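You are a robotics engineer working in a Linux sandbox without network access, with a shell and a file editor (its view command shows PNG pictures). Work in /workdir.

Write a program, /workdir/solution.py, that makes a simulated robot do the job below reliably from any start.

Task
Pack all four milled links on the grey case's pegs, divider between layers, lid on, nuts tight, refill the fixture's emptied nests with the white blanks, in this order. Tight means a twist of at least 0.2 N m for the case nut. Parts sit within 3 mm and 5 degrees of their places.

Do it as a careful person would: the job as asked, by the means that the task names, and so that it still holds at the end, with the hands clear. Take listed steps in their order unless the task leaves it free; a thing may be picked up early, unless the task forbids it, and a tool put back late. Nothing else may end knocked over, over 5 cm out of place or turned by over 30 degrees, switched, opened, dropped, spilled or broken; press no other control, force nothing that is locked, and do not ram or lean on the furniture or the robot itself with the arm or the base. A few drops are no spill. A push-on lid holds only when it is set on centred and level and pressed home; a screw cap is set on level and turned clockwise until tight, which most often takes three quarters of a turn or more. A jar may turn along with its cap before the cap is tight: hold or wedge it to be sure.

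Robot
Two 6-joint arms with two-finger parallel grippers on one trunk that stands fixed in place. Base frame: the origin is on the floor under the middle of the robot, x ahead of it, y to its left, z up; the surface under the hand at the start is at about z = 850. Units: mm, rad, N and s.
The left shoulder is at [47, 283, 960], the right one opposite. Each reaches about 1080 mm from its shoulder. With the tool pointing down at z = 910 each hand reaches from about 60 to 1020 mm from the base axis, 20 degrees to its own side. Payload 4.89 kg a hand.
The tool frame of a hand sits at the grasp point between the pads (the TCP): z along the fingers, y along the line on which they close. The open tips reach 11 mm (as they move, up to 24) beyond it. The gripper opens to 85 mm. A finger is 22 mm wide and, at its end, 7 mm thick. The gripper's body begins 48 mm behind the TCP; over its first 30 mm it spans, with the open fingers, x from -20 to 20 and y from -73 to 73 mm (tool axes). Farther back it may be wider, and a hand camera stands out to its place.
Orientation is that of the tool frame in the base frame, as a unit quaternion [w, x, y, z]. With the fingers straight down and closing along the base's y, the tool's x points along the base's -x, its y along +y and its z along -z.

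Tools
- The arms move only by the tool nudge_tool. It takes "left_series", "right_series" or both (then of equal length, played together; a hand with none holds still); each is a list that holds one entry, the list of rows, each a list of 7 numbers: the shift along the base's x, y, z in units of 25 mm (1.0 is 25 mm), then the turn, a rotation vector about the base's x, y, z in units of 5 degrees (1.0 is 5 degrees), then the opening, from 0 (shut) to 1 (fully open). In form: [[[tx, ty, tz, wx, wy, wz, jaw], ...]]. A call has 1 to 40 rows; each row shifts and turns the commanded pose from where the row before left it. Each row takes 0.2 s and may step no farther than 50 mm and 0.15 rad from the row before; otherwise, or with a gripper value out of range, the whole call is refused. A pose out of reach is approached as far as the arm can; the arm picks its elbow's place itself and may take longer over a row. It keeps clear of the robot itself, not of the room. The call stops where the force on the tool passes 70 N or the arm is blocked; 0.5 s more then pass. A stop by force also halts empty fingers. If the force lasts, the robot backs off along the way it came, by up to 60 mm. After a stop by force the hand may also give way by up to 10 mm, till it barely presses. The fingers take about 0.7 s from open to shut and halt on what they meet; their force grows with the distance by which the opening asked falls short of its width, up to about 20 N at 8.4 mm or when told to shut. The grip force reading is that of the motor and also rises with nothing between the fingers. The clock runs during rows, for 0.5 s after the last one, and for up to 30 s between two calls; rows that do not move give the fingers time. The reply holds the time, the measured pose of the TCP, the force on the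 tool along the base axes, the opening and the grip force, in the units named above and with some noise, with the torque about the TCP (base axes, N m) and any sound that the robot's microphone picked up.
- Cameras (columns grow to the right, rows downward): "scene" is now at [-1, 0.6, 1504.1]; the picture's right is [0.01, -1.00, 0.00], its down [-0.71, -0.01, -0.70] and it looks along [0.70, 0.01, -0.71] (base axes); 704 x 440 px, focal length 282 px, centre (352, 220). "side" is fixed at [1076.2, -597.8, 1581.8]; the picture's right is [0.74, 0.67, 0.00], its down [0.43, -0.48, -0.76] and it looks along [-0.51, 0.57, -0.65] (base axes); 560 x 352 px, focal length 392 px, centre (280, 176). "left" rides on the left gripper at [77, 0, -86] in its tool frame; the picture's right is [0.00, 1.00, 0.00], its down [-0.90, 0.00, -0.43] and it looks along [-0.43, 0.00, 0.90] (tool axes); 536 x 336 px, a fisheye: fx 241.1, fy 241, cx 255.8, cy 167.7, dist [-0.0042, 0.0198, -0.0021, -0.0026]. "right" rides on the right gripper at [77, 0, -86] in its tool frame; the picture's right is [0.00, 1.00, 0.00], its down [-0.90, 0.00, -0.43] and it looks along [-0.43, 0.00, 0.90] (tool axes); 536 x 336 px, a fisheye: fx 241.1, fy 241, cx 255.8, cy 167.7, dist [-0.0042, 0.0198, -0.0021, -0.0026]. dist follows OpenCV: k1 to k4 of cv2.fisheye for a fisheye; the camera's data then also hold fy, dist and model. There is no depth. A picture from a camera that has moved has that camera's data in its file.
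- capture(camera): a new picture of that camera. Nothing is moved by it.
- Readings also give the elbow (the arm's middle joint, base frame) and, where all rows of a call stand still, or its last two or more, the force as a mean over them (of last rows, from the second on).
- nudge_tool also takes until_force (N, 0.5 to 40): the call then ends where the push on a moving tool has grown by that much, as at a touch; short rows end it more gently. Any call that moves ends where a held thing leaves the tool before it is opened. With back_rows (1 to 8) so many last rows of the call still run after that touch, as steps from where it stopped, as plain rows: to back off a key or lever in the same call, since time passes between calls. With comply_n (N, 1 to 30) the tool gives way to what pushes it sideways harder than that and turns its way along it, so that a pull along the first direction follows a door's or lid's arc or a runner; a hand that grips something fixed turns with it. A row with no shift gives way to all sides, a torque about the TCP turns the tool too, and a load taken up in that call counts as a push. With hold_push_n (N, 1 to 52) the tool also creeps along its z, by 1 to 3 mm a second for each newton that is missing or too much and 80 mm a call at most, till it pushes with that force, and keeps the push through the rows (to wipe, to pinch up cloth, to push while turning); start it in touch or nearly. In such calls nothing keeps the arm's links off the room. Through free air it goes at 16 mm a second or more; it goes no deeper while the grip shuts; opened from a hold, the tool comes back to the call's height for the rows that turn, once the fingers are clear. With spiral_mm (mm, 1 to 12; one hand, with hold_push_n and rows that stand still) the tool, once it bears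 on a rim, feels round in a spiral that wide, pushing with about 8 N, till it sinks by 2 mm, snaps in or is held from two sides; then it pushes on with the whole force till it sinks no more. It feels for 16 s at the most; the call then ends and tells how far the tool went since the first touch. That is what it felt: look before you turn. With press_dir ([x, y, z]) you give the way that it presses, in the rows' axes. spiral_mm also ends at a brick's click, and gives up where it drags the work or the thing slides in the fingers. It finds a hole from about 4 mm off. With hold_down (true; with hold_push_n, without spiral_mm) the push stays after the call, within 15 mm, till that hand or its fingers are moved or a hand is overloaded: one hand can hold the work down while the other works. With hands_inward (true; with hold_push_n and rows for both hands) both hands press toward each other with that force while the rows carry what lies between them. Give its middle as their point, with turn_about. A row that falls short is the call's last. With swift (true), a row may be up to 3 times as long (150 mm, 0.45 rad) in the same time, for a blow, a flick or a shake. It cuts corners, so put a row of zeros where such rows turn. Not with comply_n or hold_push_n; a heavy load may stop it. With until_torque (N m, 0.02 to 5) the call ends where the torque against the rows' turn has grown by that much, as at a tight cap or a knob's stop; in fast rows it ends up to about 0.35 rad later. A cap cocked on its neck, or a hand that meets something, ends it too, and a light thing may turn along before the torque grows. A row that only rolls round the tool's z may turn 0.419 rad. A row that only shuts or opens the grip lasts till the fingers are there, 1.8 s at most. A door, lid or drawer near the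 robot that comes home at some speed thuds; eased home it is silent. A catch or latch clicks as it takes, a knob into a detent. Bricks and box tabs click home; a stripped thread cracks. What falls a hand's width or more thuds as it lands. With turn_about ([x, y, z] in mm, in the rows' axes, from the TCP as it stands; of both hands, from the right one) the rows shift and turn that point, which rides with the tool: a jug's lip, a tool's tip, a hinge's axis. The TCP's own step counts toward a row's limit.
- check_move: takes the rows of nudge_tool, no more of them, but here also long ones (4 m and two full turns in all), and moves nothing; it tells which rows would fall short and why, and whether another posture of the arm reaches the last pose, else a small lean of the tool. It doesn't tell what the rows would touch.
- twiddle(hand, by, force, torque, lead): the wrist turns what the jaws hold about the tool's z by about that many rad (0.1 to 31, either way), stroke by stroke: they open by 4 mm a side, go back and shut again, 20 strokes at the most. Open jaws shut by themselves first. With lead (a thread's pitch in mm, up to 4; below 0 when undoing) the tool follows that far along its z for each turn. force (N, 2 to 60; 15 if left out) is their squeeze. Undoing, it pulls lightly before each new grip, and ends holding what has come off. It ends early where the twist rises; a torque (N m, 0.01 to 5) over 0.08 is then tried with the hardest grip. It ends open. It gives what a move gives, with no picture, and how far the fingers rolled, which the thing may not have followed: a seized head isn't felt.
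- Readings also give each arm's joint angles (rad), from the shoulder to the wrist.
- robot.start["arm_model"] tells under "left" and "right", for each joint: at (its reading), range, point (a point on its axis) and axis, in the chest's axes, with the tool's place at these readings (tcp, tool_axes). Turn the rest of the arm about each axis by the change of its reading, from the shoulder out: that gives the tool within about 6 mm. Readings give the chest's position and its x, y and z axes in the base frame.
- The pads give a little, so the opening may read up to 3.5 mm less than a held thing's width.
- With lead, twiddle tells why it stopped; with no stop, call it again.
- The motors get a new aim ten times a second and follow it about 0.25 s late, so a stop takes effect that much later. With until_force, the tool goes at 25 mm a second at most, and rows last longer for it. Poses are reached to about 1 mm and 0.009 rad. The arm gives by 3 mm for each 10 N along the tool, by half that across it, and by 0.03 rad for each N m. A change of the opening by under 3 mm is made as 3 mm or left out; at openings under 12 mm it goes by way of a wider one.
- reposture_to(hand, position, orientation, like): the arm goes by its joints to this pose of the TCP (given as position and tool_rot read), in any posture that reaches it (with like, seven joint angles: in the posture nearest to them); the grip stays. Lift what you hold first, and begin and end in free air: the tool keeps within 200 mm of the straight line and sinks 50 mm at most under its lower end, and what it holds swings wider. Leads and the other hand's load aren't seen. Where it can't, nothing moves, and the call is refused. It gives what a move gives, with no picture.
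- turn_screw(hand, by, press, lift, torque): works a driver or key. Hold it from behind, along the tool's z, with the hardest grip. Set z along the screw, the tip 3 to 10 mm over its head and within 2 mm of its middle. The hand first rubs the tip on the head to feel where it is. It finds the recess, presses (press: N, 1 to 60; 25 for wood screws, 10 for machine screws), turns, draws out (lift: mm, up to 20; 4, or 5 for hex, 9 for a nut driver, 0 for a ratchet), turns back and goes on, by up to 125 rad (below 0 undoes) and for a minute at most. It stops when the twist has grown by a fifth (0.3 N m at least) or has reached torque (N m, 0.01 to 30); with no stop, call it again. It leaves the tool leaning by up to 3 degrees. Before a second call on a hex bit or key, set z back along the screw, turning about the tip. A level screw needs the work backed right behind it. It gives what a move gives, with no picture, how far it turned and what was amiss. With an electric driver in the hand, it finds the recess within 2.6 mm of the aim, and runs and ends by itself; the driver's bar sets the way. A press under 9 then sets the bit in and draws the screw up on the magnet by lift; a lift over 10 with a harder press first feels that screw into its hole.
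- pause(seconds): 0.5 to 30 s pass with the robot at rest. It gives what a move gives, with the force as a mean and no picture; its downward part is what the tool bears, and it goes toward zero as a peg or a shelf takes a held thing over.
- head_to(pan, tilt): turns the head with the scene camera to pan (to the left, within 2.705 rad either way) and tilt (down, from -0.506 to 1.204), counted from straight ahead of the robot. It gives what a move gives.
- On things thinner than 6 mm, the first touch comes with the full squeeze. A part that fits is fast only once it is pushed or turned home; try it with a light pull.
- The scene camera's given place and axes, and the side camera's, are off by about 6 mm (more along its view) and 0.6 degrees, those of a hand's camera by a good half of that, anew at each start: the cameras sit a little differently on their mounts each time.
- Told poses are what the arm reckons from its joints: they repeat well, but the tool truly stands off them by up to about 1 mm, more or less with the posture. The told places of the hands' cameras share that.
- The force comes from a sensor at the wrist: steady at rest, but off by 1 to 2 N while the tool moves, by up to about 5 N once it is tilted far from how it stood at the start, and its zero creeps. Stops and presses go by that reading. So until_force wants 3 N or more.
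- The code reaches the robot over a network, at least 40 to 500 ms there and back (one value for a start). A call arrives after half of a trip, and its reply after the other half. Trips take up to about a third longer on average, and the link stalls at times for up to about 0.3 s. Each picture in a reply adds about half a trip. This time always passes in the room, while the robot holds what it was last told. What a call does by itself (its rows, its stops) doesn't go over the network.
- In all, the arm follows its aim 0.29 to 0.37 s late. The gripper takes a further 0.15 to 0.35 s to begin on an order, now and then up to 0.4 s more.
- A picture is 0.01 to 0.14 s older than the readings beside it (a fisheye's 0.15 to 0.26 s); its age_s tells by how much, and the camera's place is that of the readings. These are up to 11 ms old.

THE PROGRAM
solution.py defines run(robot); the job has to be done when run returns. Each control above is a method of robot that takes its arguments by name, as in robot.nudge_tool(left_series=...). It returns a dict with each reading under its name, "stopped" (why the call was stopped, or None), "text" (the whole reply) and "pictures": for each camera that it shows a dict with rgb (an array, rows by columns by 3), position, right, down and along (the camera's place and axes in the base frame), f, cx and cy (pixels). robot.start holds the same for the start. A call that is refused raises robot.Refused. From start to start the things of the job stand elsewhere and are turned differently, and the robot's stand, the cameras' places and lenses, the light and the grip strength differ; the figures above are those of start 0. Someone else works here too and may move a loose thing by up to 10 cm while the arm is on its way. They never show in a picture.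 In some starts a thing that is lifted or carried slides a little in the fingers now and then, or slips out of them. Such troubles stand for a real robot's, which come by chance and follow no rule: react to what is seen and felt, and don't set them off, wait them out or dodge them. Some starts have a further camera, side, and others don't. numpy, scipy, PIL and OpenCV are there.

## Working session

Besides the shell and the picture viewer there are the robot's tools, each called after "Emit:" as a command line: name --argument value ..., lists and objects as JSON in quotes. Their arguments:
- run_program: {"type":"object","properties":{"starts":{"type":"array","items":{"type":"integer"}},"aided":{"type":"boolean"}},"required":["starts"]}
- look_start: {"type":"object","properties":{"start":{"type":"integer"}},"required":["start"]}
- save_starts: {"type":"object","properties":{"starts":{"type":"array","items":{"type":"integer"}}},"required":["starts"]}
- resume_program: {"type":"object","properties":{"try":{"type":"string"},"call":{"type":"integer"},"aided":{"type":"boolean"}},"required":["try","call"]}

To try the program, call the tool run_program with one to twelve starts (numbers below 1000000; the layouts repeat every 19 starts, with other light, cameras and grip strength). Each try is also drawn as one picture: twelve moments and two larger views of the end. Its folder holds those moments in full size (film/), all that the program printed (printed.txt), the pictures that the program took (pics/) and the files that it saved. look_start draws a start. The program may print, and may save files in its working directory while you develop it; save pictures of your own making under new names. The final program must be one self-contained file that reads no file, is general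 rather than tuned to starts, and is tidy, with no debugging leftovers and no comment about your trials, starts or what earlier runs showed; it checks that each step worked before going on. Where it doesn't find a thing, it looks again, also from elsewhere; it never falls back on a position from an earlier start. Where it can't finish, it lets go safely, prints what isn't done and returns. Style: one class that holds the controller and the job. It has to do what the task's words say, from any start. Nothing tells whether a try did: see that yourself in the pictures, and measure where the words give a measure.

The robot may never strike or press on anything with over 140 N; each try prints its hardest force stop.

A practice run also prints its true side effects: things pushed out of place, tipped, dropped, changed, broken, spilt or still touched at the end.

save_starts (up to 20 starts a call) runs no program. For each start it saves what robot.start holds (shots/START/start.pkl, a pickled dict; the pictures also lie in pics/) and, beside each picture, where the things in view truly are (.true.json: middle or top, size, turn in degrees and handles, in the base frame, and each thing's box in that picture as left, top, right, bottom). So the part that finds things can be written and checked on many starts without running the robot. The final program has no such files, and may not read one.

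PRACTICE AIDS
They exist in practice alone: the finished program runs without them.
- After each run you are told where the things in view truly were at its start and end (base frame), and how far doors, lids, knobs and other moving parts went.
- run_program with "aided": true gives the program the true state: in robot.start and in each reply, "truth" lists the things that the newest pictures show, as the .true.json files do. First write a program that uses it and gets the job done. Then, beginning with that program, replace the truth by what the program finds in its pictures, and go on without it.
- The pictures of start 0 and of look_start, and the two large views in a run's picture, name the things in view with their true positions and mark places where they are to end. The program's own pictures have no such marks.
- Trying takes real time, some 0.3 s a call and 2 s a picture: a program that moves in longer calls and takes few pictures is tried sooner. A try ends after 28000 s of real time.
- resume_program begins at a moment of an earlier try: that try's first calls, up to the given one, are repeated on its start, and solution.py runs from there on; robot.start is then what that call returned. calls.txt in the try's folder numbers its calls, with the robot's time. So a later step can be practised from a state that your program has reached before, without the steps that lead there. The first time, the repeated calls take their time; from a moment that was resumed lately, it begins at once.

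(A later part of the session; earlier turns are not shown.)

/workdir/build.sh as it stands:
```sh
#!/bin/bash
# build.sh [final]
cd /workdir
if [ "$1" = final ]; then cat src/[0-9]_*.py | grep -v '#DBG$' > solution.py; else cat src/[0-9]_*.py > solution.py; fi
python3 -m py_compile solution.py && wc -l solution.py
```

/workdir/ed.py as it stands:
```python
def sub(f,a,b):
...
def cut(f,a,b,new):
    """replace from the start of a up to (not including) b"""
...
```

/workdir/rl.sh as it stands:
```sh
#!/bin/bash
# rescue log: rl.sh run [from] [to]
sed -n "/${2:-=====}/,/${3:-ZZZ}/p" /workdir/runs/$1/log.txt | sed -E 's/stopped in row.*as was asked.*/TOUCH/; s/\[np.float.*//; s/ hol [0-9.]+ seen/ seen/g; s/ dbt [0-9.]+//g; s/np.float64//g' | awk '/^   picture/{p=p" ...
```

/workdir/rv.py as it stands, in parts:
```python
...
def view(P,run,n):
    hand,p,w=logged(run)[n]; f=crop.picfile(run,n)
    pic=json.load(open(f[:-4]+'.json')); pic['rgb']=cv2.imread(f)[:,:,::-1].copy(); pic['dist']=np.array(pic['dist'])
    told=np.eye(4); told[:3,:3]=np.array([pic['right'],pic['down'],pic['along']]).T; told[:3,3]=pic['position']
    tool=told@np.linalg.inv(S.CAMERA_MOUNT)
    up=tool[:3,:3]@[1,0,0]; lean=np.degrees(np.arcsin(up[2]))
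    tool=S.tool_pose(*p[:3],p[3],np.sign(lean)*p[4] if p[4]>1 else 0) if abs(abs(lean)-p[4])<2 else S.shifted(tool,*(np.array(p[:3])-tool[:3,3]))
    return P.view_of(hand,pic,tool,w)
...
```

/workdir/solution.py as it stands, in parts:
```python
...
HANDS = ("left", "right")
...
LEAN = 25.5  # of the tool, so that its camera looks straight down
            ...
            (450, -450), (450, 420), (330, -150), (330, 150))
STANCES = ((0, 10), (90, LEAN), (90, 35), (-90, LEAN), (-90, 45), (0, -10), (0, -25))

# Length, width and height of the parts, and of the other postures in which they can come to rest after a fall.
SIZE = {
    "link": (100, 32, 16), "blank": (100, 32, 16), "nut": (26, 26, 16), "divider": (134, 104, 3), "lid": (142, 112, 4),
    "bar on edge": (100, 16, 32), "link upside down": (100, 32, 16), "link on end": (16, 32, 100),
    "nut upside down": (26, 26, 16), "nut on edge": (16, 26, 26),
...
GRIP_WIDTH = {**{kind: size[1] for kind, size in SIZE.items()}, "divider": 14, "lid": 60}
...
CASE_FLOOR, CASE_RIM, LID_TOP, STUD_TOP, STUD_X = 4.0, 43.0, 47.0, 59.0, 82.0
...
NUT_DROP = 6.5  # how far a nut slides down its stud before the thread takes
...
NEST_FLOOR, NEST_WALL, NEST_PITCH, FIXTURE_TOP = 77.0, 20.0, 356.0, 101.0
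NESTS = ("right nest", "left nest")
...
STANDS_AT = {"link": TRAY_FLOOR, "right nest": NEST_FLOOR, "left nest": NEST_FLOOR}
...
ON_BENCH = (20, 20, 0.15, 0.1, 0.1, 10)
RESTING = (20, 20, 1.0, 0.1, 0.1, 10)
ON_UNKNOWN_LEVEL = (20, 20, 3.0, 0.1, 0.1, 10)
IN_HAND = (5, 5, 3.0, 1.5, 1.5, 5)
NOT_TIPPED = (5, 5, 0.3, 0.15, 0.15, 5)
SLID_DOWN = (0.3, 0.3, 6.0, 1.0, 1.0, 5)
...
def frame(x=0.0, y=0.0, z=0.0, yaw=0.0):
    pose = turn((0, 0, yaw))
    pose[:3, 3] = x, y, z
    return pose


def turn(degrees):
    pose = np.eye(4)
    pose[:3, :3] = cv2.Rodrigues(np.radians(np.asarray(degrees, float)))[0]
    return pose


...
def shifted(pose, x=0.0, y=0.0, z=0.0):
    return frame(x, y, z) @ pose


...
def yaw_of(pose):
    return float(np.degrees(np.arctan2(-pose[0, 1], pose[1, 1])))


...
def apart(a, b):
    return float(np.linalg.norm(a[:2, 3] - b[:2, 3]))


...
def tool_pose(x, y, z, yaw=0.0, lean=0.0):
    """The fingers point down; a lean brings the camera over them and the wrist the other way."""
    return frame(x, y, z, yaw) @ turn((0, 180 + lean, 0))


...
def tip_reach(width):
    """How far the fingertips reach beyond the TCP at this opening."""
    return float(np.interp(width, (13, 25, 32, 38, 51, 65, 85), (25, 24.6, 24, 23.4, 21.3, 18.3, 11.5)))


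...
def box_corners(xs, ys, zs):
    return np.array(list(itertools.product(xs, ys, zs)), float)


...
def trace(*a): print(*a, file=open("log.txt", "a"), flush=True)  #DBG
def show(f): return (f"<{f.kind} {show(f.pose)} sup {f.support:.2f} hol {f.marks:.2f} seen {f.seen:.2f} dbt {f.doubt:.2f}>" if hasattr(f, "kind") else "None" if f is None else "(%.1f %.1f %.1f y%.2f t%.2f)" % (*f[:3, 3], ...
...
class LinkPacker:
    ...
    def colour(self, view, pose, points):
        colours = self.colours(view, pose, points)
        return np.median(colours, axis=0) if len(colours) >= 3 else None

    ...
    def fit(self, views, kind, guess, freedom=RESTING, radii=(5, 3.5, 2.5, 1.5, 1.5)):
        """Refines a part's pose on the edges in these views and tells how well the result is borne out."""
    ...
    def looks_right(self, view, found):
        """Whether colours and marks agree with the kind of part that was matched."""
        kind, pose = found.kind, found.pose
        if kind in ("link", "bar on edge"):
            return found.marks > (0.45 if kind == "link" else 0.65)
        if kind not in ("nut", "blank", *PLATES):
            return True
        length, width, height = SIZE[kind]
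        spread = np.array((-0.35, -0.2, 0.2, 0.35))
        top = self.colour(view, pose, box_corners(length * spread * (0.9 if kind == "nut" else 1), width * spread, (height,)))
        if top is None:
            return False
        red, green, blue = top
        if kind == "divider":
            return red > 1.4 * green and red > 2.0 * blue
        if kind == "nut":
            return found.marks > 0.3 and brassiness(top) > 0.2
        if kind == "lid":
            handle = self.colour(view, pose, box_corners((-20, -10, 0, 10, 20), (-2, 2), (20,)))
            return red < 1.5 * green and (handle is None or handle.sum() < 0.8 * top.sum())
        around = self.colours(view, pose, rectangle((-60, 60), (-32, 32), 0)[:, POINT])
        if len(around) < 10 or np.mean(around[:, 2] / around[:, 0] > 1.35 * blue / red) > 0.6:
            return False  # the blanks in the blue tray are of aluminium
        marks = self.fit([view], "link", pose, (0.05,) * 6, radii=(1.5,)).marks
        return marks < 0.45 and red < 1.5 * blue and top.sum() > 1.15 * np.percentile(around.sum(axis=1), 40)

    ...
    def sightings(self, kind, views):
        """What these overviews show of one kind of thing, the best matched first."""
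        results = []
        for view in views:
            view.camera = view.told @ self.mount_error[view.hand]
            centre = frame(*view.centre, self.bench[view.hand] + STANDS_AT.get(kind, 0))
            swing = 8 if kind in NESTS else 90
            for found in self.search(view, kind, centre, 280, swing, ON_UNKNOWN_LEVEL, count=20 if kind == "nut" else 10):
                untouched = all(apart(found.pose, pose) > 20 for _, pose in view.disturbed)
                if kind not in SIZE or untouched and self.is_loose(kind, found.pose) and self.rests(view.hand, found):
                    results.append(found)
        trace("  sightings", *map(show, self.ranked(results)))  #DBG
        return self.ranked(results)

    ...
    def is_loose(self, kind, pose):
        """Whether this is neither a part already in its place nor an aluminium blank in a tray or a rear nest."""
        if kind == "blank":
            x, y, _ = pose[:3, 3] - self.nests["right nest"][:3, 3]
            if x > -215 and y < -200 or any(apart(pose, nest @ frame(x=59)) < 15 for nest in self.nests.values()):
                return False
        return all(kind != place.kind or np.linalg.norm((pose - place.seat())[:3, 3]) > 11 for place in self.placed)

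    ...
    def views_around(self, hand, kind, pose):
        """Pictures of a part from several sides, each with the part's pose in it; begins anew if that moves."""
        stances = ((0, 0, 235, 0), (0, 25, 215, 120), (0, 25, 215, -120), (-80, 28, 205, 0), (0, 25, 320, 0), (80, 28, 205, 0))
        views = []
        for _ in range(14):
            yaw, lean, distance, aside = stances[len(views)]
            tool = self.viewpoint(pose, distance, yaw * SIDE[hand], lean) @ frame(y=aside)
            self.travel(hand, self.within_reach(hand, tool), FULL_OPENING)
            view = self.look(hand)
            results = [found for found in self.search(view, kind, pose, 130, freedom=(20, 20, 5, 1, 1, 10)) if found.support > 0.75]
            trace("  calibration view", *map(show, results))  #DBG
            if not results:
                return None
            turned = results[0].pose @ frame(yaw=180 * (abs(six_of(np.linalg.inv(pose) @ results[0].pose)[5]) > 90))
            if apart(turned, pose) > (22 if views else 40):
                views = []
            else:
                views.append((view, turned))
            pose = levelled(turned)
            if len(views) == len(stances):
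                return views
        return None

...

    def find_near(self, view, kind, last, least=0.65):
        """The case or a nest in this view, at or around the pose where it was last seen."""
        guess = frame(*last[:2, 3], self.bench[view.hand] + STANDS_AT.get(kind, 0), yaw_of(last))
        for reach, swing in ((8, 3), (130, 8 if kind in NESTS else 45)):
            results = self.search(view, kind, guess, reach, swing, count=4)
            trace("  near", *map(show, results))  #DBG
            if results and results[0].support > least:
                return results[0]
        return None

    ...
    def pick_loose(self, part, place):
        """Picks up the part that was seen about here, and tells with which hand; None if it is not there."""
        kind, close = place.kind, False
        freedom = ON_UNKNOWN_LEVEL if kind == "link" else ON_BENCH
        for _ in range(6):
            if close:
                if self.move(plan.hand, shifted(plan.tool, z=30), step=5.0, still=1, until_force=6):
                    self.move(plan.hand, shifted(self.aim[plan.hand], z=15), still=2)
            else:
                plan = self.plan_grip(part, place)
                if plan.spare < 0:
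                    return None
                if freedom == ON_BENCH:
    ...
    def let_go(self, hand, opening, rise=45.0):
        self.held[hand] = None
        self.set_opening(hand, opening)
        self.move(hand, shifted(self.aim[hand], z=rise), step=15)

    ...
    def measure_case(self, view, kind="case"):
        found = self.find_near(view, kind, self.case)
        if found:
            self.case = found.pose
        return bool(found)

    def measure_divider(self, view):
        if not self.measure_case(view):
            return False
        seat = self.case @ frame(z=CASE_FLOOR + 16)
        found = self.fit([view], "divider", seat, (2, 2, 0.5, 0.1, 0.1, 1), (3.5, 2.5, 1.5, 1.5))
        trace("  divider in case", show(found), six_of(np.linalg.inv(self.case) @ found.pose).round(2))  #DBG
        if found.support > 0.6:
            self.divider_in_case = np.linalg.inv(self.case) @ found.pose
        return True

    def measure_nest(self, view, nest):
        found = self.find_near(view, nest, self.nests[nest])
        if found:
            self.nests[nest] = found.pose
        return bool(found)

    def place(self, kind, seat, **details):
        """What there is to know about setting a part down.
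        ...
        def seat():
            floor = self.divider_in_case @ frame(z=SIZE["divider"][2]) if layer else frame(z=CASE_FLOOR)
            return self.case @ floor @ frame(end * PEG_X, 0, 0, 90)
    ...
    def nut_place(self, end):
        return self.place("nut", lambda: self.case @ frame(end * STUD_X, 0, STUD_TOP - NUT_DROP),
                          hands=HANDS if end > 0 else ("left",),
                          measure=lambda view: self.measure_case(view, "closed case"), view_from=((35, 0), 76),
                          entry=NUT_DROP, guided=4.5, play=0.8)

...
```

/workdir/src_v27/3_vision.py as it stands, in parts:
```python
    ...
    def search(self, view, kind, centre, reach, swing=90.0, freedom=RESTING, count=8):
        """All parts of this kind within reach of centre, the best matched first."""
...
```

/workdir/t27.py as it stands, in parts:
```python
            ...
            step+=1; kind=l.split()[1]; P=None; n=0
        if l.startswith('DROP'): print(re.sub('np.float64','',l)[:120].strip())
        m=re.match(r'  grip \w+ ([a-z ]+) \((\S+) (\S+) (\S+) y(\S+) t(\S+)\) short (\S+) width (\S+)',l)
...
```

```bash
cd /workdir && grep -n "=====\|DROP\|SETBACK" runs/034_start3/log.txt | cut -c1-200; awk '/===== nut/{c++} c==2' runs/034_start3/log.txt | sed -E 's/stopped in row.*as was asked.*/TOUCH/; s/np.float64//g' | cut -c1-240 | head -90
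```

```text
42:===== link None 106.7 call 55
61:===== link None 144.8 call 75
80:===== divider None 180.3 call 96
87:DROPPED divider [629.  -24.8 963.7] 0.0 [([610.0, 5.0, 860.0], 87.0, 0)]
89:!!!!! SETBACK the divider slipped out of the fingers call 108 (654.4 -34.2 931.8 y-110.22 t0.29)
116:===== link right nest 294.2 call 149
134:===== link left nest 326.1 call 167
152:===== lid None 361.9 call 186
159:DROPPED lid [ 629.4 -296.3  939.6] 0.0 [([606.0, -311.0, 861.0], 72.0, 0)]
161:!!!!! SETBACK the lid slipped out of the fingers call 199 (624.9 -293.9 911.1 y-117.64 t0.20)
185:===== nut None 464.4 call 239
192:DROPPED nut [ 605.6 -121.9  944.6] 0.0 [([539.0, -106.0, 858.0], 135.0, 180), ([592.0, -122.0, 858.0], -14.0, 0)]
194:!!!!! SETBACK the nut slipped out of the fingers call 251 (606.1 -122.1 916.9 y-18.30 t0.26)
260:===== nut None 678.9 call 334
290:!!!!! SETBACK no loose nut was found call 370 (675.8 -125.7 902.0 y-0.07 t0.05)
319:!!!!! SETBACK no loose nut was found call 419 (415.2 0.0 850.0 y-90.00 t0.00)
328:!!!!! SETBACK no loose nut was found call 435 (415.2 0.0 850.4 y90.00 t0.00)
337:!!!!! SETBACK no loose nut was found call 450 (415.2 0.0 850.4 y90.00 t0.00)
346:!!!!! SETBACK no loose nut was found call 465 (415.2 0.0 850.4 y90.00 t0.00)
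355:!!!!! SETBACK no loose nut was found call 480 (415.2 0.0 850.4 y90.00 t0.00)
364:!!!!! SETBACK no loose nut was found call 495 (415.2 0.0 850.4 y90.00 t0.00)
373:!!!!! SETBACK no loose nut was found call 510 (415.2 0.0 850.4 y90.00 t0.00)
382:!!!!! SETBACK no loose nut was found call 525 (415.2 0.0 850.4 y90.00 t0.00)
391:!!!!! SETBACK no loose nut was found call 540 (415.2 0.0 850.4 y90.00 t0.00)
400:!!!!! SETBACK no loose nut was found call 555 (415.2 0.0 850.4 y90.00 t0.00)
409:!!!!! SETBACK no loose nut was found call 570 (415.2 0.0 850.4 y90.00 t0.00)
417:!!!!! SETBACK the nut slipped out of the fingers call 582 (416.0 -0.6 886.6 y35.91 t1.92)
436:!!!!! SETBACK no loose nut was found call 623 (415.2 0.0 850.4 y90.00 t0.00)
===== nut None 678.9 call 334
  sightings
   picture 67 right (490.7 -200.2 1079.2 y0.23 t10.33) 85.1 t 684.8
  sightings
   picture 68 left (490.8 200.1 1079.3 y-0.00 t10.10) 84.7 t 690.5
  sightings
   picture 69 right (690.0 -380.4 1079.4 y0.23 t9.87) 85.1 t 696.7
  sightings
   picture 70 left (759.7 32.7 1079.0 y90.08 t25.34) 84.7 t 704.3
  sightings <nut (851.0 -147.7 852.1 y-0.00 t0.00) sup 0.68 hol 0.50 seen 0.61 dbt 1.14> <nut (565.7 -62.4 848.1 y0.00 t0.00) sup 0.63 hol 1.00 seen 0.62 dbt 1.55>
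   picture 71 left (564.9 -61.5 946.8 y0.23 t0.36) 84.7 t 708.4
  pick look left False
   picture 72 left (490.1 0.6 1078.9 y0.25 t9.76) 84.7 t 710.8
  sightings <nut (567.0 -63.2 848.0 y0.00 t0.00) sup 0.73 hol 1.00 seen 0.62 dbt 1.10>
   picture 73 left (567.0 -62.5 947.0 y0.23 t0.23) 84.7 t 713.3
  pick look left False
   picture 74 left (829.1 -8.9 1071.0 y90.00 t35.23) 84.7 t 717.5
  sightings <nut (840.4 -144.0 853.3 y-0.00 t0.00) sup 0.86 hol 0.75 seen 0.54 dbt 0.98> <nut (564.8 -62.7 848.0 y0.00 t0.00) sup 0.55 hol 0.94 seen 0.60 dbt 2.21>
   picture 75 left (722.5 139.9 1055.0 y0.12 t9.98) 84.7 t 721.8
  sightings
   picture 76 right (669.8 -179.7 1079.8 y0.11 t9.64) 85.1 t 729.2
  sightings <nut (566.2 -61.2 844.7 y0.00 t0.00) sup 0.75 hol 1.00 seen 0.62 dbt 0.97> <nut (884.8 -114.8 849.4 y0.00 t0.01) sup 0.69 hol 0.44 seen 0.60 dbt 2.29>
   picture 77 right (419.7 -449.9 1079.5 y0.01 t9.98) 85.1 t 732.7
  sightings
   picture 78 left (419.8 420.6 1079.5 y-0.13 t9.87) 84.7 t 736.9
  sightings
   picture 79 right (299.3 -150.1 1079.3 y0.09 t9.76) 85.1 t 741.9
  sightings <nut (563.3 -64.7 849.0 y0.00 t0.00) sup 0.73 hol 0.56 seen 0.60 dbt 2.68>
   picture 80 left (299.3 150.8 1079.5 y0.23 t9.76) 84.7 t 747.6
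  sightings
!!!!! SETBACK no loose nut was found call 370 (675.8 -125.7 902.0 y-0.07 t0.05)
   picture 81 right (690.8 -165.6 980.9 y0.13 t9.87) 85.1 t 754.2
   picture 82 right (739.3 -86.0 971.8 y-0.35 t9.87) 85.1 t 756.3
  near <closed case (758.0 -125.3 850.0 y-0.15 t0.06) sup 0.87 hol 0.00 seen 0.91 dbt 0.11>
   brass []
  inspect [ 676. -126.]
   picture 83 left (759.0 32.9 1078.6 y89.87 t25.58) 84.7 t 764.8
   brass [(array([ 846., -138.,  880.]), np.float32(0.42)), (array([582., -58., 880.]), np.float32(0.38)), (array([908., -24., 880.]), np.float32(0.26))]
   picture 84 right (811.5 -177.8 1011.2 y0.01 t9.98) 85.1 t 773.0
   picture 85 right (836.2 -220.1 982.8 y-89.96 t25.48) 85.1 t 776.9
  near <closed case (758.0 -125.4 849.9 y0.02 t0.04) sup 0.85 hol 0.00 seen 1.00 dbt 0.12>
   brass [(array([ 840., -124.,  908.]), np.float32(0.5))]
  inspect [ 846. -138.]
   picture 86 right (598.3 -98.2 949.0 y-0.01 t10.21) 85.1 t 781.5
   picture 87 right (646.7 -17.6 939.8 y-0.01 t10.21) 85.1 t 783.5
  near
  near <closed case (743.8 -241.7 851.0 y-0.78 t0.01) sup 0.70 hol 0.00 seen 0.51 dbt 1.23>
   brass [(array([568., -62., 854.]), np.float32(0.42))]
  inspect [582. -58.] <nut upside down (567.4 -62.6 849.0 y-0.00 t0.50) sup 0.91 hol 1.00 seen 0.68 dbt 0.21>0.91RNL
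  seize <nut upside down (567.4 -62.6 849.0 y-0.00 t0.50) sup 0.91 hol 1.00 seen 0.68 dbt 0.21> ('right', 30.0, ('(567.4 -62.9 875.5 y-0.00 t0.50)', 10, 0.0))
  grip right nut upside down (567.4 -62.9 875.5 y-0.00 t0.50) short 0.5 width 25.1 22.3 [-0.8, -0.1, -0.4]
   move right (415.3 -0.4 861.7 y-89.92 t0.18) -> (415.6 -0.1 875.6 y-89.68 t0.00) [-0.5, 0.3, 0.0] 25.1 TOUCH
  laid nut upside down 415.17849635792516 0 -1.2
  grip right nut upside down (415.2 9.5 877.3 y-90.00 t32.00) short 0.7 width 25.1 22.7 [-0.3, 0.1, -0.5]
   move right (415.1 -19.5 857.0 y-90.22 t57.99) -> (415.1 -19.1 872.0 y-90.21 t58.02) [-2.2, -1.0, -0.6] 25.1 TOUCH
  laid nut on edge 415.17849635792516 0 0.1
  grip right nut on edge (415.2 14.5 877.3 y-90.00 t32.00) short 0.5 width 25.1 23.0 [0.2, -0.2, 0.0]
   move right (415.3 -14.3 857.8 y-89.99 t57.90) -> (415.6 -14.4 872.6 y-89.96 t57.91) [-2.5, -1.2, -0.9] 25.1 TOUCH
  laid nut 415.17849635792516 0 -0.3
!!!!! SETBACK no loose nut was found call 419 (415.2 0.0 850.0 y-90.00 t0.00)
   picture 88 left (429.9 -40.9 949.0 y0.09 t9.87) 84.7 t 859.8
   picture 89 left (479.7 39.5 940.0 y0.10 t9.87) 84.7 t 861.8
   brass [(array([417.,   2., 858.]), np.float32(0.44))]
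  inspect [415.   0.] <nut (416.2 1.0 849.1 y0.06 t4.12) sup 0.95 hol 1.00 seen 0.69 dbt 0.51>0.93RNL
  seize <nut (416.2 1.0 849.1 y0.06 t4.12) sup 0.95 hol 1.00 seen 0.69 dbt 0.51> ('left', 29.9, ('(414.4 0.2 876.5 y0.06 t4.12)', 10, 0.0))
  grip left nut (414.4 0.2 876.5 y0.06 t4.12) short 0.5 width 25.1 23.1 [-0.5, 0.4, 0.8]
   move left (415.1 0.4 863.3 y89.92 t0.05) -> (415.5 0.5 876.5 y89.68 t0.11) [-0.7, -0.4, 0.3] 25.1 TOUCH
  laid nut 415.17849635792516 0 -1.9
!!!!! SETBACK no loose nut was found call 435 (415.2 0.0 850.4 y90.00 t0.00)
   picture 90 left (430.5 -40.0 949.4 y0.11 t10.21) 85.1 t 889.0
   picture 91 left (478.8 40.4 940.7 y0.11 t10.10) 85.1 t 891.0
   brass [(array([417.,   0., 860.]), np.float32(0.44))]
  inspect [415.   0.] <nut (417.1 0.8 848.7 y0.20 t6.68) sup 0.88 hol 0.84 seen 0.65 dbt 0.55>0.84RNL
  seize <nut (417.1 0.8 848.7 y0.20 t6.68) sup 0.88 hol 0.84 seen 0.65 dbt 0.55> ('left', 29.5, ('(414.9 -1.6 876.0 y40.05 t6.68)', 10, 0.0))
  grip left nut (414.9 -1.6 876.0 y40.05 t6.68) short 0.9 width 25.5 22.5 [0.3, 0.0, 0.1]
   move left (415.1 0.3 862.2 y90.00 t0.27) -> (414.8 -0.1 875.2 y90.00 t0.16) [-0.7, -0.2, -0.4] 25.5 TOUCH
  laid nut 415.17849635792516 0 -2.0
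!!!!! SETBACK no loose nut was found call 450 (415.2 0.0 850.4 y90.00 t0.00)
   picture 92 left (430.6 -39.8 949.6 y0.25 t10.22) 85.1 t 916.9
   picture 93 left (479.5 39.9 941.0 y0.22 t9.64) 85.1 t 919.0
   brass [(array([417.,   0., 858.]), np.float32(0.44))]
  inspect [415.   0.] <nut (415.7 0.5 848.9 y0.21 t8.83) sup 0.87 hol 0.91 seen 0.63 dbt 0.50>0.82RNL
  seize <nut (415.7 0.5 848.9 y0.21 t8.83) sup 0.87 hol 0.91 seen 0.63 dbt 0.50> ('left', (29.1), ('(414.4 -3.5 876.1 y60.14 t8.83)', 10, 0.1))
  grip left nut (414.4 -3.5 876.1 y60.14 t8.83) short 0.6 width 25.8 22.3 [-0.7, 0.2, 0.6]
   move left (415.0 0.2 862.6 y90.04 t0.08) -> (415.3 0.4 876.0 y90.16 t0.26) [-0.7, 0.0, -0.3] 25.5 TOUCH
  laid nut 415.17849635792516 0 -1.5
!!!!! SETBACK no loose nut was found call 465 (415.2 0.0 850.4 y90.00 t0.00)
   picture 94 left (429.6 -40.6 949.8 y-0.12 t10.44) 85.1 t 945.7
   picture 95 left (479.7 40.2 940.7 y-0.10 t9.87) 85.1 t 947.7
   brass [(array([417.,   0., 860.]), np.float32(0.44))]
```

```bash
cd /workdir && cat > t36.py <<'E'
import glob,re,collections
import numpy as np
st=collections.defaultdict(list)
for f in sorted(glob.glob('runs/0[123]*/log.txt')):
    L=open(f).read().splitlines()
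    near=[(i,l) for i,l in enumerate(L) if l.startswith('  near')]
    last={}
    for k,(i,l) in enumerate(near):
        m=re.search(r'<([a-z ]+) \(([-\d.]+) ([-\d.]+) ([-\d.]+) y([-\d.]+) t[\d.]+\) sup ([\d.]+) hol [\d.]+ seen ([\d.]+) dbt ([\d.]+)',l)
        second = k>0 and near[k-1][0]==i-1
        if not m: 
            if second: print(f,i,'far: none')
            continue
        kind=m[1]; x,y,z,yaw,sup,seen,dbt=map(float,m.groups()[1:])
        key='case' if 'case' in kind else kind
        if second: print(f,i,'far',kind,x,y,yaw,sup,seen,dbt,'last',last.get(key))
        else: st[kind].append((sup,seen,dbt))
        if sup>0.65: last[key]=(x,y)
for k,v in st.items():
    v=np.array(v); print(k,len(v),np.percentile(v,[0,1,5,50,95,99,100],axis=0).T.round(2).tolist())
E
python3 t36.py
```

```text
runs/022_start15/log.txt 162 far: none
runs/022_start18/log.txt 518 far closed case 708.0 -247.8 0.16 0.56 0.43 1.78 last (753.3, -125.0)
runs/022_start6/log.txt 397 far closed case 749.1 -104.4 -0.13 0.6 0.49 1.06 last (757.3, 24.7)
runs/033_start10/log.txt 270 far closed case 675.9 -152.4 1.5 0.67 0.4 1.39 last (656.4, -26.5)
runs/033_start10/log.txt 286 far closed case 689.1 -179.0 0.24 0.56 0.96 0.13 last (675.9, -152.4)
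runs/033_start10/log.txt 291 far closed case 689.1 -178.7 0.28 0.56 0.96 0.12 last (675.9, -152.4)
runs/033_start10/log.txt 296 far closed case 656.5 -25.5 -0.63 0.85 0.86 0.14 last (675.9, -152.4)
runs/033_start12/log.txt 261 far: none
runs/033_start12/log.txt 304 far closed case 687.4 -74.6 -0.24 0.7 0.32 0.26 last (703.9, -74.9)
runs/033_start12/log.txt 325 far closed case 704.4 -74.6 -0.4 0.87 0.98 0.11 last (687.4, -74.6)
runs/033_start14/log.txt 269 far closed case 701.0 -148.0 -0.46 0.62 0.53 1.1 last (705.8, -26.5)
runs/034_start10/log.txt 341 far closed case 620.0 -20.5 0.05 0.59 0.34 0.37 last (657.7, -26.4)
runs/034_start10/log.txt 347 far closed case 672.2 -145.6 1.44 0.81 0.45 1.81 last (657.7, -26.4)
runs/034_start10/log.txt 387 far: none
runs/034_start10/log.txt 392 far closed case 689.5 -186.1 0.41 0.6 0.86 0.16 last (672.2, -145.6)
runs/034_start10/log.txt 397 far closed case 657.0 -25.8 -0.4 0.86 0.88 0.14 last (672.2, -145.6)
runs/034_start12/log.txt 258 far closed case 700.1 -205.5 -2.72 0.61 0.45 1.06 last (704.9, -76.1)
runs/034_start12/log.txt 264 far closed case 699.7 -196.8 -0.49 0.63 0.55 1.46 last (704.9, -76.1)
runs/034_start3/log.txt 305 far closed case 743.8 -241.7 -0.78 0.7 0.51 1.23 last (758.0, -125.4)
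case 1438 [[0.69, 0.91, 0.95, 0.98, 1.0, 1.0, 1.0], [0.33, 0.35, 0.5, 0.78, 1.0, 1.0, 1.0], [0.05, 0.06, 0.06, 0.07, 0.12, 0.16, 0.39]]
right nest 417 [[0.76, 0.82, 0.87, 0.93, 0.98, 0.99, 0.99], [0.86, 0.88, 0.89, 0.94, 0.97, 0.97, 0.97], [0.05, 0.05, 0.06, 0.07, 0.13, 0.22, 0.23]]
left nest 254 [[0.87, 0.88, 0.89, 0.93, 0.98, 0.99, 0.99], [0.94, 0.94, 0.95, 0.95, 0.96, 0.96, 0.96], [0.06, 0.06, 0.06, 0.07, 0.11, 0.11, 0.11]]
closed case 605 [[0.65, 0.72, 0.74, 0.84, 0.94, 0.97, 0.99], [0.37, 0.66, 0.8, 0.91, 0.96, 0.96, 1.0], [0.08, 0.08, 0.08, 0.11, 0.13, 0.17, 0.21]]
```

```bash
cd /workdir && cat ed.py && cat > e1.py <<'E'
from ed import *
cut('4_find', '    def find_near(self', None, '''    def find_near(self, view, kind, last):
        """The case or a nest in this view, at the pose where it was last seen or, if plainly seen, around it."""
        guess = frame(*last[:2, 3], self.bench[view.hand] + STANDS_AT.get(kind, 0), yaw_of(last))
        for reach, swing, seen in ((8, 3, 0.3), (130, 8 if kind in NESTS else 45, 0.5)):
            for found in self.search(view, kind, guess, reach, swing, count=4):
                trace("  near", show(found))  #DBG
                if found.support > 0.65 and found.seen > seen and found.doubt < 0.5:
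                    return found
        return None
''')
E
python3 e1.py && ./build.sh final && awk 'length>125{print FILENAME": "FNR": "length}' solution.py; python3 -m pyflakes solution.py 2>&1 | head; grep -n "least" solution.py
```

```text
def sub(f,a,b):
    f='/workdir/src/'+f.removesuffix('.py')+'.py'; s=open(f).read(); assert s.count(a)==1,(f,s.count(a),a); open(f,'w').write(s.replace(a,b))
def cut(f,a,b,new):
    """replace from the start of a up to (not including) b"""
    f='/workdir/src/'+f.removesuffix('.py')+'.py'; s=open(f).read(); i=s.index(a); j=s.index(b,i) if b else len(s); open(f,'w').write(s[:i]+new+s[j:])
1467 solution.py
solution.py: 42: 129
solution.py: 644: 126
solution.py: 763: 127
solution.py: 770: 132
solution.py: 1142: 128
solution.py: 1345: 130
python3.13: No module named pyflakes
802:        result = optimize.least_squares(misses, np.zeros(10), loss="soft_l1")
1055:    def inspect(self, place, kind, least, point, overviews, centred=False):
1079:            if found.merit > least and found.seen > 0.25:
1087:                again = self.inspect(place, kind, least, found.pose[:2, 3], [], centred=True)
1210:        finds = (self.inspect(place, kind, least, *lead) for kind, least in rounds for lead in self.leads(kind))
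```

```bash
cd /workdir && for s in 10 12 7; do echo "#### $s"; W=170 ./rl.sh 034_start$s | grep -E "DROP|SETBACK|seize|grip .*(edge|upside)|SOUND" | cut -c1-190; done; grep -h "^  grip" runs/034_*/log.txt | awk '{print}' | sed -E 's/.*short/short/' | sort -k2 -n | tail -5
```

```text
#### 10
DROPPED link [ 649.6 -288.2  917.7] 0.0 [([641.0, -330.0, 871.0], -2.0, 11), ([706.0, -350.0, 862.0], 3.0, 0)]
!!!!! SETBACK the link slipped out of the fingers call 66 (649.8 -281.4 889.7 y-91.55 t0.13)
  seize <link (641.5 -329.3 863.0 y88.30 t10.88) sup 1.00 seen 1.00> ('right', 28.9, ('(641.8 -334.2 888.6 y88.30 t10.88)', 10, 0.0))
!!!!! SETBACK the link slipped out of the fingers call 155 (806.4 100.8 950.7 y89.95 t0.03)
DROPPED link [782.7 384.  993.2] 0.0 [([807.0, 453.0, 943.0], -26.0, 59)]
!!!!! SETBACK the link slipped out of the fingers call 229 (775.4 401.0 965.1 y-66.96 t0.28)
  seize <bar on edge (809.4 449.8 927.0 y89.70 t36.16) sup 0.95 seen 0.84> ('left', 28.4, ('(784.4 454.7 965.1 y-90.30 t34.63)', 10, 0.0))
  grip left bar on edge (784.4 454.7 965.1 y-90.30 t34.63) short 0.7 width 16.0 21.1 [-0.4, -0.3, 0.1]
!!!!! SETBACK the nut slipped out of the fingers call 417 (471.0 11.8 886.5 y0.00 t0.00)
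  seize <nut upside down (476.3 54.0 850.0 y-0.00 t0.96) sup 0.93 seen 0.65> ('left', 30.0, ('(475.9 54.0 876.5 y-0.00 t0.96)', 10, 0.0))
  grip left nut upside down (475.9 54.0 876.5 y-0.00 t0.96) short 0.3 width 26.0 20.6 [-0.2, 0.4, 0.2]
  grip left nut upside down (316.6 -9.5 877.3 y90.00 t32.00) short 0.5 width 26.0 20.3 [-1.0, -1.6, 0.9]
  grip left nut on edge (316.6 -14.5 877.3 y90.00 t32.00) short 0.2 width 25.2 20.5 [-0.7, -1.7, 0.7]
DROPPED nut [316.7 -14.2 915.8] 0.0 [([315.0, 1.0, 863.0], -3.0, 90)]
!!!!! SETBACK the nut slipped out of the fingers call 456 (316.7 8.3 901.1 y89.98 t89.92)
  seize <nut on edge (315.9 0.6 850.2 y85.62 t0.72) sup 0.89 seen 0.36> ('left', 29.1, ('(315.9 1.0 882.7 y85.62 t0.72)', 10, 0.0))
  grip left nut on edge (315.9 1.0 882.7 y85.62 t0.72) short 0.5 width 25.2 20.6 [-0.7, 0.5, -0.4]
  grip left nut on edge (316.6 -14.5 877.3 y90.00 t32.00) short 0.9 width 25.2 21.2 [-1.0, -1.7, 0.6]
DROPPED blank [509.6 361.4 901.9] 0.0 [([500.0, 272.0, 858.0], 90.0, 0), ([509.0, 364.0, 858.0], 72.0, 0)]
!!!!! SETBACK the blank slipped out of the fingers call 570 (509.0 361.6 873.2 y-19.21 t0.13)
  seize <blank (509.4 363.8 849.1 y-18.08 t0.54) sup 0.92 seen 1.00> ('left', 29.8, ('(509.3 364.0 875.1 y-18.08 t0.54)', 10, 0.0))
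DROPPED blank [585.  327.4 992.9] 0.0 [([547.0, 318.0, 858.0], 64.0, 0)]
!!!!! SETBACK the blank slipped out of the fingers call 621 (568.9 337.0 964.8 y-30.72 t0.38)
  seize <blank (547.3 318.4 849.7 y-26.51 t0.82) sup 1.00 seen 1.00> ('left', 29.7, ('(547.1 318.1 875.7 y-26.51 t0.82)', 10, 0.0))
#### 12
DROPPED link [ 756.4 -407.8  914.2] 0.0 [([757.0, -400.0, 862.0], 3.0, 0)]
!!!!! SETBACK the link slipped out of the fingers call 103 (756.0 -400.4 885.7 y-86.88 t0.09)
  seize <link (756.6 -400.4 853.1 y-87.05 t1.51) sup 1.00 seen 1.00> ('right', 29.1, ('(757.3 -400.4 879.1 y-87.05 t1.51)', 10, 0.0))
DROPPED link [ 643.5 -283.1  912.6] 0.0 [([677.0, -318.0, 880.0], -1.0, 0)]
!!!!! SETBACK the link slipped out of the fingers call 117 (643.0 -283.7 886.4 y-88.10 t1.19)
  seize <link (676.8 -318.6 871.5 y-90.67 t2.00) sup 0.98 seen 1.00> ('right', 29.1, ('(677.7 -318.5 897.5 y89.33 t2.00)', 10, 0.0))
DROPPED nut [548.  -61.3 914.5] 0.0 [([543.0, -20.0, 858.0], -64.0, 180)]
!!!!! SETBACK the nut slipped out of the fingers call 314 (547.6 -61.4 887.3 y22.60 t0.03)
  seize <nut upside down (542.6 -20.2 850.4 y-0.01 t1.43) sup 0.97 seen 0.62> ('left', 30.0, ('(542.8 -20.8 876.9 y-0.01 t1.43)', 10, 0.0))
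  grip left nut upside down (542.8 -20.8 876.9 y-0.01 t1.43) short 1.0 width 26.0 20.3 [-0.3, -0.3, 1.0]
  grip left nut upside down (366.1 -9.5 877.5 y90.00 t32.00) short 0.5 width 26.0 20.8 [0.1, 0.2, 1.2]
  grip left nut on edge (366.1 -14.5 877.5 y90.00 t32.00) short 0.6 width 25.2 21.3 [-0.5, 0.6, 1.4]
DROPPED blank [607.4 168.4 946.2] 0.0 [([585.0, 184.0, 858.0], -79.0, 0), ([575.0, 293.0, 858.0], 76.0, 0)]
!!!!! SETBACK the blank slipped out of the fingers call 431 (606.8 168.2 917.8 y9.13 t0.41)
  seize <blank (585.1 184.3 850.4 y10.79 t0.17) sup 1.00 seen 1.00> ('left', 29.9, ('(585.0 184.3 876.4 y10.79 t0.17)', 10, 0.0))
!!!!! SETBACK the fingers did not get hold of the blank call 442 (585.1 184.3 850.4 y10.79 t0.17)
  seize <blank (498.6 153.6 849.9 y11.19 t0.92) sup 0.81 seen 0.99> ('left', (29.2), ('(498.2 153.7 875.9 y11.19 t0.92)', 10, 0.0))
   SOUND call 493 heard: thud
DROPPED blank [662.3 329.3 993.3] 0.0 [([614.0, 323.0, 858.0], 61.0, 0)]
!!!!! SETBACK the blank slipped out of the fingers call 495 (648.8 342.3 965.6 y-43.98 t0.19)
  seize <blank (613.6 323.1 850.4 y-28.72 t0.47) sup 1.00 seen 1.00> ('left', 29.7, ('(613.5 323.3 876.4 y-28.72 t0.47)', 10, 0.0))
!!!!! SETBACK the blank slipped out of the fingers call 522 (368.1 -1.2 873.3 y-90.26 t0.03)
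  seize <blank (368.3 -1.2 850.3 y-90.00 t0.83) sup 0.84 seen 1.00> ('left', 29.1, ('(368.7 -1.0 876.3 y-90.00 t0.83)', 10, 0.0))
#### 7
DROPPED link [ 632.7 -318.6  930.3] 0.0 [([634.0, -360.0, 880.0], -3.0, 0)]
!!!!! SETBACK the link slipped out of the fingers call 88 (632.8 -311.8 901.7 y-91.01 t0.26)
  seize <link (634.8 -360.5 871.3 y86.46 t0.86) sup 0.95 seen 1.00> ('right', 29.1, ('(635.1 -360.2 897.3 y86.46 t0.86)', 10, 0.0))
DROPPED divider [485.5  25.1 906. ] 0.0 [([508.0, 28.0, 860.0], 96.0, 0)]
!!!!! SETBACK the divider slipped out of the fingers call 138 (513.2 28.0 874.1 y-83.69 t0.13)
  seize <divider (508.1 27.6 849.9 y-84.13 t0.59) sup 1.00 seen 0.97> ('left', 29.9, ('(473.5 24.2 879.6 y5.86 t0.59)', 10, 0.0))
DROPPED link [767.1 247.8 993.5] 0.0 [([780.0, 299.0, 946.0], 9.0, 12)]
!!!!! SETBACK the link slipped out of the fingers call 205 (755.9 261.6 965.8 y-50.87 t0.13)
  seize <link (778.8 300.4 938.1 y-80.45 t12.67) sup 0.94 seen 0.95> ('left', 28.5, ('(783.6 288.7 964.5 y-80.45 t37.09)', 10, 0.0))
!!!!! SETBACK the link slipped out of the fingers call 237 (447.6 -63.1 897.5 y-90.01 t0.23)
  seize <link (393.9 -41.8 850.0 y61.47 t1.24) sup 1.00 seen 0.98> ('left', 29.4, ('(393.4 -41.6 875.9 y61.47 t1.24)', 10, 0.0))
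!!!!! SETBACK the lid slipped out of the fingers call 292 (416.3 -253.7 885.8 y-85.06 t0.11)
  seize <lid (412.9 -255.7 849.8 y-83.56 t0.12) sup 1.00 seen 0.98> ('right', 29.9, ('(412.8 -255.7 875.2 y6.44 t0.12)', 10, 0.0))
DROPPED blank [557.7 213.8 949.8] 0.0 [([506.0, 189.0, 858.0], 88.0, 0)]
!!!!! SETBACK the blank slipped out of the fingers call 490 (540.1 218.8 921.6 y-16.03 t0.24)
  seize <blank (505.9 188.9 849.8 y-1.86 t0.82) sup 0.98 seen 1.00> ('left', 30.0, ('(505.7 188.6 875.8 y-1.86 t0.82)', 10, 0.0))
short 1.2 width 31.6 20.8 [1.6, -0.1, 0.5]
short 1.2 width 31.7 32.6 [0.2, 0.2, 1.4]
short 1.3 width 25.9 32.0 [-0.7, -1.1, 0.8]
short 1.4 width 31.5 22.7 [-0.1, 0.5, -0.1]
short 2.0 width 31.9 31.4 [1.9, -0.5, 4.5]
```

```bash
cd /workdir && awk 'length>120{print FNR": "length": "$0}' solution.py
```

```text
42: 129: TIP_HEIGHT = {"link": 2, "blank": 2, "divider": 5, "lid": 6, "nut": 3, "bar on edge": 18, "nut upside down": 2, "nut on edge": 8}
59: 123: NEST_BLOCKS = (((-52, -44), (-39, 53), 93), ((16, -52), (43, -26), 91), ((16, 9), (43, 35), 91), ((43, -50), (75, 50), 93))
75: 125: TIPS = ((20, 0, 0), (40, 0, 0), (0, 20, 0), (30, 12, 0), (30, -12, 0))  # further first guesses for a fallen part, either way
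644: 126:         top = self.colour(view, pose, box_corners(length * spread * (0.9 if kind == "nut" else 1), width * spread, (height,)))
715: 122:             for found in self.search(view, kind, centre, 280, swing, ON_UNKNOWN_LEVEL, count=20 if kind == "nut" else 10):
763: 127:         stances = ((0, 0, 235, 0), (0, 25, 215, 120), (0, 25, 215, -120), (-80, 28, 205, 0), (0, 25, 320, 0), (80, 28, 205, 0))
770: 132:             results = [found for found in self.search(view, kind, pose, 130, freedom=(20, 20, 5, 1, 1, 10)) if found.support > 0.75]
881: 123:             results = self.search(self.look(plan.hand), kind, part, 130, freedom=freedom, count=20 if kind == "nut" else 8)
882: 121:             poses = sorted((found.pose for found in results if found.support > 0.75 and self.is_loose(kind, found.pose)),
984: 125:         self.let_go(hand, GRIP_WIDTH[place.kind] + place.release, place.view_from[1] + self.bench[hand] - place.seat()[2, 3])
1066: 123:             postures += [(*posture, yaw, 12) for posture in (("nut", 38), ("nut on edge", 0)) for yaw in range(0, 360, 20)]
1100: 123:         """Yields ways to grip a fallen part, each as its pose and a grasp. A rolled bar can be held across its corners."""
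1142: 128:         tools = [tips @ turn((roll, 0, 0)) @ tool_pose(0, 0, 0, yaw, -15) @ frame(z=-tip_reach(0)) for roll in range(0, 50, 10)]
1279: 122:         found = max((self.fit([view], "nut", shifted(seat, z=z), SLID_DOWN) for z in (0, 5)), key=lambda fit: fit.support)
1342: 122:         return self.place("divider", lambda: self.case @ frame(z=CASE_FLOOR + 16), entry=CASE_RIM - 20, guided=8, tries=1)
1345: 130:         return self.place("lid", lambda: self.case @ frame(z=CASE_RIM), check=lambda view: self.measure_case(view, "closed case"),
1357: 121:                           along=along, measure=lambda view: self.measure_nest(view, nest), view_from=((0, heading), 115),
```

```bash
cd /workdir && cat > e1.py <<'E'
from ed import *
sub('1_head','''TIP_HEIGHT = {"link": 2, "blank": 2, "divider": 5, "lid": 6, "nut": 3, "bar on edge": 18, "nut upside down": 2, "nut on edge": 8}
''','''TIP_HEIGHT = {"link": 2, "blank": 2, "divider": 5, "lid": 6, "nut": 3,
              "bar on edge": 18, "nut upside down": 2, "nut on edge": 8}
''')
sub('1_head','''((16, 9), (43, 35), 91), ((43, -50), (75, 50), 93))''','''((16, 9), (43, 35), 91),
               ((43, -50), (75, 50), 93))''')
sub('1_head','''TIPS = ((20, 0, 0), (40, 0, 0), (0, 20, 0), (30, 12, 0), (30, -12, 0))  # further first guesses for a fallen part, either way
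''','''
# Tilts, either way, that serve as further first guesses for a fallen part.
TIPS = ((20, 0, 0), (40, 0, 0), (0, 20, 0), (30, 12, 0), (30, -12, 0))
''')
sub('1_head','''STANCES = ((0, 10), (90, LEAN), (90, 35), (-90, LEAN), (-90, 45), (0, -10), (0, -25))
''','''STANCES = ((0, 10), (90, LEAN), (90, 35), (-90, LEAN), (-90, 45), (0, -10), (0, -25))

# The views from which a hand's camera is checked: heading, lean, distance and a shift to the side.
CHECK_VIEWS = ((0, 0, 235, 0), (0, 25, 215, 120), (0, 25, 215, -120),
               (-80, 28, 205, 0), (0, 25, 320, 0), (80, 28, 205, 0))
''')
sub('1_head','''RESTING = (20, 20, 1.0, 0.1, 0.1, 10)
''','''RESTING = (20, 20, 1.0, 0.1, 0.1, 10)
CAMERA_UNCHECKED = (20, 20, 5.0, 1.0, 1.0, 10)
''')
sub('3_vision','''        spread = np.array((-0.35, -0.2, 0.2, 0.35))
        top = self.colour(view, pose, box_corners(length * spread * (0.9 if kind == "nut" else 1), width * spread, (height,)))
''','''        spread, inset = np.array((-0.35, -0.2, 0.2, 0.35)), 0.9 if kind == "nut" else 1.0
        top = self.colour(view, pose, box_corners(length * spread * inset, width * spread, (height,)))
''')
sub('4_find','''            swing = 8 if kind in NESTS else 90
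            for found in self.search(view, kind, centre, 280, swing, ON_UNKNOWN_LEVEL, count=20 if kind == "nut" else 10):
''','''            swing, count = 8 if kind in NESTS else 90, 20 if kind == "nut" else 10
            for found in self.search(view, kind, centre, 280, swing, ON_UNKNOWN_LEVEL, count):
''')
sub('4_find','''        stances = ((0, 0, 235, 0), (0, 25, 215, 120), (0, 25, 215, -120), (-80, 28, 205, 0), (0, 25, 320, 0), (80, 28, 205, 0))
''','')
sub('4_find','stances[len(views)]','CHECK_VIEWS[len(views)]')
sub('4_find','len(stances)','len(CHECK_VIEWS)')
sub('4_find','''            results = [found for found in self.search(view, kind, pose, 130, freedom=(20, 20, 5, 1, 1, 10)) if found.support > 0.75]
''','''            results = self.search(view, kind, pose, 130, freedom=CAMERA_UNCHECKED)
            results = [found for found in results if found.support > 0.75]
''')
sub('5_handle','''        freedom = ON_UNKNOWN_LEVEL if kind == "link" else ON_BENCH
''','''        freedom, count = ON_UNKNOWN_LEVEL if kind == "link" else ON_BENCH, 20 if kind == "nut" else 8
''')
sub('5_handle','''freedom=freedom, count=20 if kind == "nut" else 8)
            poses = sorted((found.pose for found in results if found.support > 0.75 and self.is_loose(kind, found.pose)),
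                           key=lambda pose: apart(pose, part))
''','''freedom=freedom, count=count)
            poses = [found.pose for found in results if found.support > 0.75 and self.is_loose(kind, found.pose)]
            poses.sort(key=lambda pose: apart(pose, part))
''')
sub('5_handle','''        self.let_go(hand, GRIP_WIDTH[place.kind] + place.release, place.view_from[1] + self.bench[hand] - place.seat()[2, 3])
''','''        rise = self.bench[hand] + place.view_from[1] - place.seat()[2, 3]
        self.let_go(hand, GRIP_WIDTH[place.kind] + place.release, rise)
''')
sub('6_rescue','''            postures += [(*posture, yaw, 12) for posture in (("nut", 38), ("nut on edge", 0)) for yaw in range(0, 360, 20)]
''','''            postures += [(*posture, yaw, 12) for posture in (("nut", 38), ("nut on edge", 0))
                         for yaw in range(0, 360, 20)]
''')
sub('6_rescue','''"""Yields ways to grip a fallen part, each as its pose and a grasp. A rolled bar can be held across its corners."""''',
 '''"""Yields ways to grip a fallen part, each as its pose and a grasp; a rolled bar also across its corners."""''')
sub('6_rescue','''        tools = [tips @ turn((roll, 0, 0)) @ tool_pose(0, 0, 0, yaw, -15) @ frame(z=-tip_reach(0)) for roll in range(0, 50, 10)]
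''','''        upright = tool_pose(0, 0, 0, yaw, -15) @ frame(z=-tip_reach(0))
        tools = [tips @ turn((roll, 0, 0)) @ upright for roll in range(0, 50, 10)]
''')
sub('7_nuts','''        found = max((self.fit([view], "nut", shifted(seat, z=z), SLID_DOWN) for z in (0, 5)), key=lambda fit: fit.support)
''','''        fits = [self.fit([view], "nut", shifted(seat, z=z), SLID_DOWN) for z in (0, 5)]
        found = max(fits, key=lambda fit: fit.support)
''')
sub('8_job','''    def measure_divider(self''','''    def measure_closed_case(self, view):
        return self.measure_case(view, "closed case")

    def measure_divider(self''')
sub('8_job','''self.case @ frame(z=CASE_FLOOR + 16), entry=CASE_RIM - 20, guided=8, tries=1)''','''self.case @ frame(z=CASE_FLOOR + 16),
                          entry=CASE_RIM - 20, guided=8, tries=1)''')
sub('8_job','''check=lambda view: self.measure_case(view, "closed case"),''','''check=self.measure_closed_case,''')
sub('8_job','''                          hands=HANDS if end > 0 else ("left",),
                          measure=lambda view: self.measure_case(view, "closed case"), view_from=((35, 0), 76),
                          entry=NUT_DROP, guided=4.5, play=0.8)''','''                          hands=HANDS if end > 0 else ("left",), measure=self.measure_closed_case,
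                          view_from=((35, 0), 76), entry=NUT_DROP, guided=4.5, play=0.8)''')
sub('8_job','''                          along=along, measure=lambda view: self.measure_nest(view, nest), view_from=((0, heading), 115),
                          entry=NEST_WALL, guided=11, play=0.6, release=6)''','''                          along=along, measure=lambda view: self.measure_nest(view, nest),
                          view_from=((0, heading), 115), entry=NEST_WALL, guided=11, play=0.6, release=6)''')
sub('7_nuts','''self.measure_case(view, "closed case")''','''self.measure_closed_case(view)''')
E
python3 e1.py && ./build.sh final && awk 'length>120{print FNR": "length": "$0}' solution.py; cat > lint.py <<'E'
import ast,sys,builtins,collections
src=open('solution.py').read(); t=ast.parse(src)
names=collections.Counter(n.id for n in ast.walk(t) if isinstance(n,ast.Name) and isinstance(n.ctx,ast.Load))
attrs=collections.Counter(n.attr for n in ast.walk(t) if isinstance(n,ast.Attribute) and isinstance(n.ctx,ast.Load))
glob=set()
for n in t.body:
    if isinstance(n,ast.Assign):
        for x in ast.walk(n):
            if isinstance(x,ast.Name) and isinstance(x.ctx,ast.Store): glob.add(x.id)
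    if isinstance(n,(ast.FunctionDef,ast.ClassDef)): glob.add(n.name)
    if isinstance(n,(ast.Import,ast.ImportFrom)): glob|={(a.asname or a.name) for a in n.names}
print('unused globals',[g for g in glob if not names[g]])
for c in t.body:
    if isinstance(c,ast.ClassDef):
        print('unused methods',[f.name for f in c.body if isinstance(f,ast.FunctionDef) and not attrs[f.name]])
stored={n.attr for n in ast.walk(t) if isinstance(n,ast.Attribute) and isinstance(n.ctx,ast.Store)}
print('attrs never read',[a for a in stored if not attrs[a]])
for f in ast.walk(t):
    if isinstance(f,ast.FunctionDef):
        st={n.id for n in ast.walk(f) if isinstance(n,ast.Name) and isinstance(n.ctx,ast.Store)}|{a.arg for n in ast.walk(f) if isinstance(n,ast.arguments) for a in n.args+n.kwonlyargs+([n.vararg] if n.vararg else [])+([n.kwarg] if n.kwarg else [])}|{n.name for n in ast.walk(f) if isinstance(n,(ast.FunctionDef,ast.ExceptHandler)) and n is not f and n.name}
        ld={n.id for n in ast.walk(f) if isinstance(n,ast.Name) and isinstance(n.ctx,ast.Load)}
        u=st-ld-{'_'}; d=ld-st-glob-set(dir(builtins))
        if u or d: print(f.name,'unused',u,'undefined',d)
E
python3 lint.py; grep -n "DBG\|trace\|open(\|truth" solution.py
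```

```text
1483 solution.py
unused globals ['run']
unused methods ['__init__']
attrs never read []
persist unused {'self'} undefined set()
unpack unused set() undefined {'first'}
misses unused set() undefined {'measurements', 'unpack', 'self'}
room unused set() undefined {'self', 'nut', 'others'}
crowding unused set() undefined {'hull', 'self'}
seat unused set() undefined {'end', 'self', 'layer'}
misses unused set() undefined {'normal', 'self', 'shown', 'found'}
```

```bash
cd /workdir && rm -rf src_v35 && cp -r src src_v35 && cp solution.py final_v35.txt
```

```text
(no output)
```

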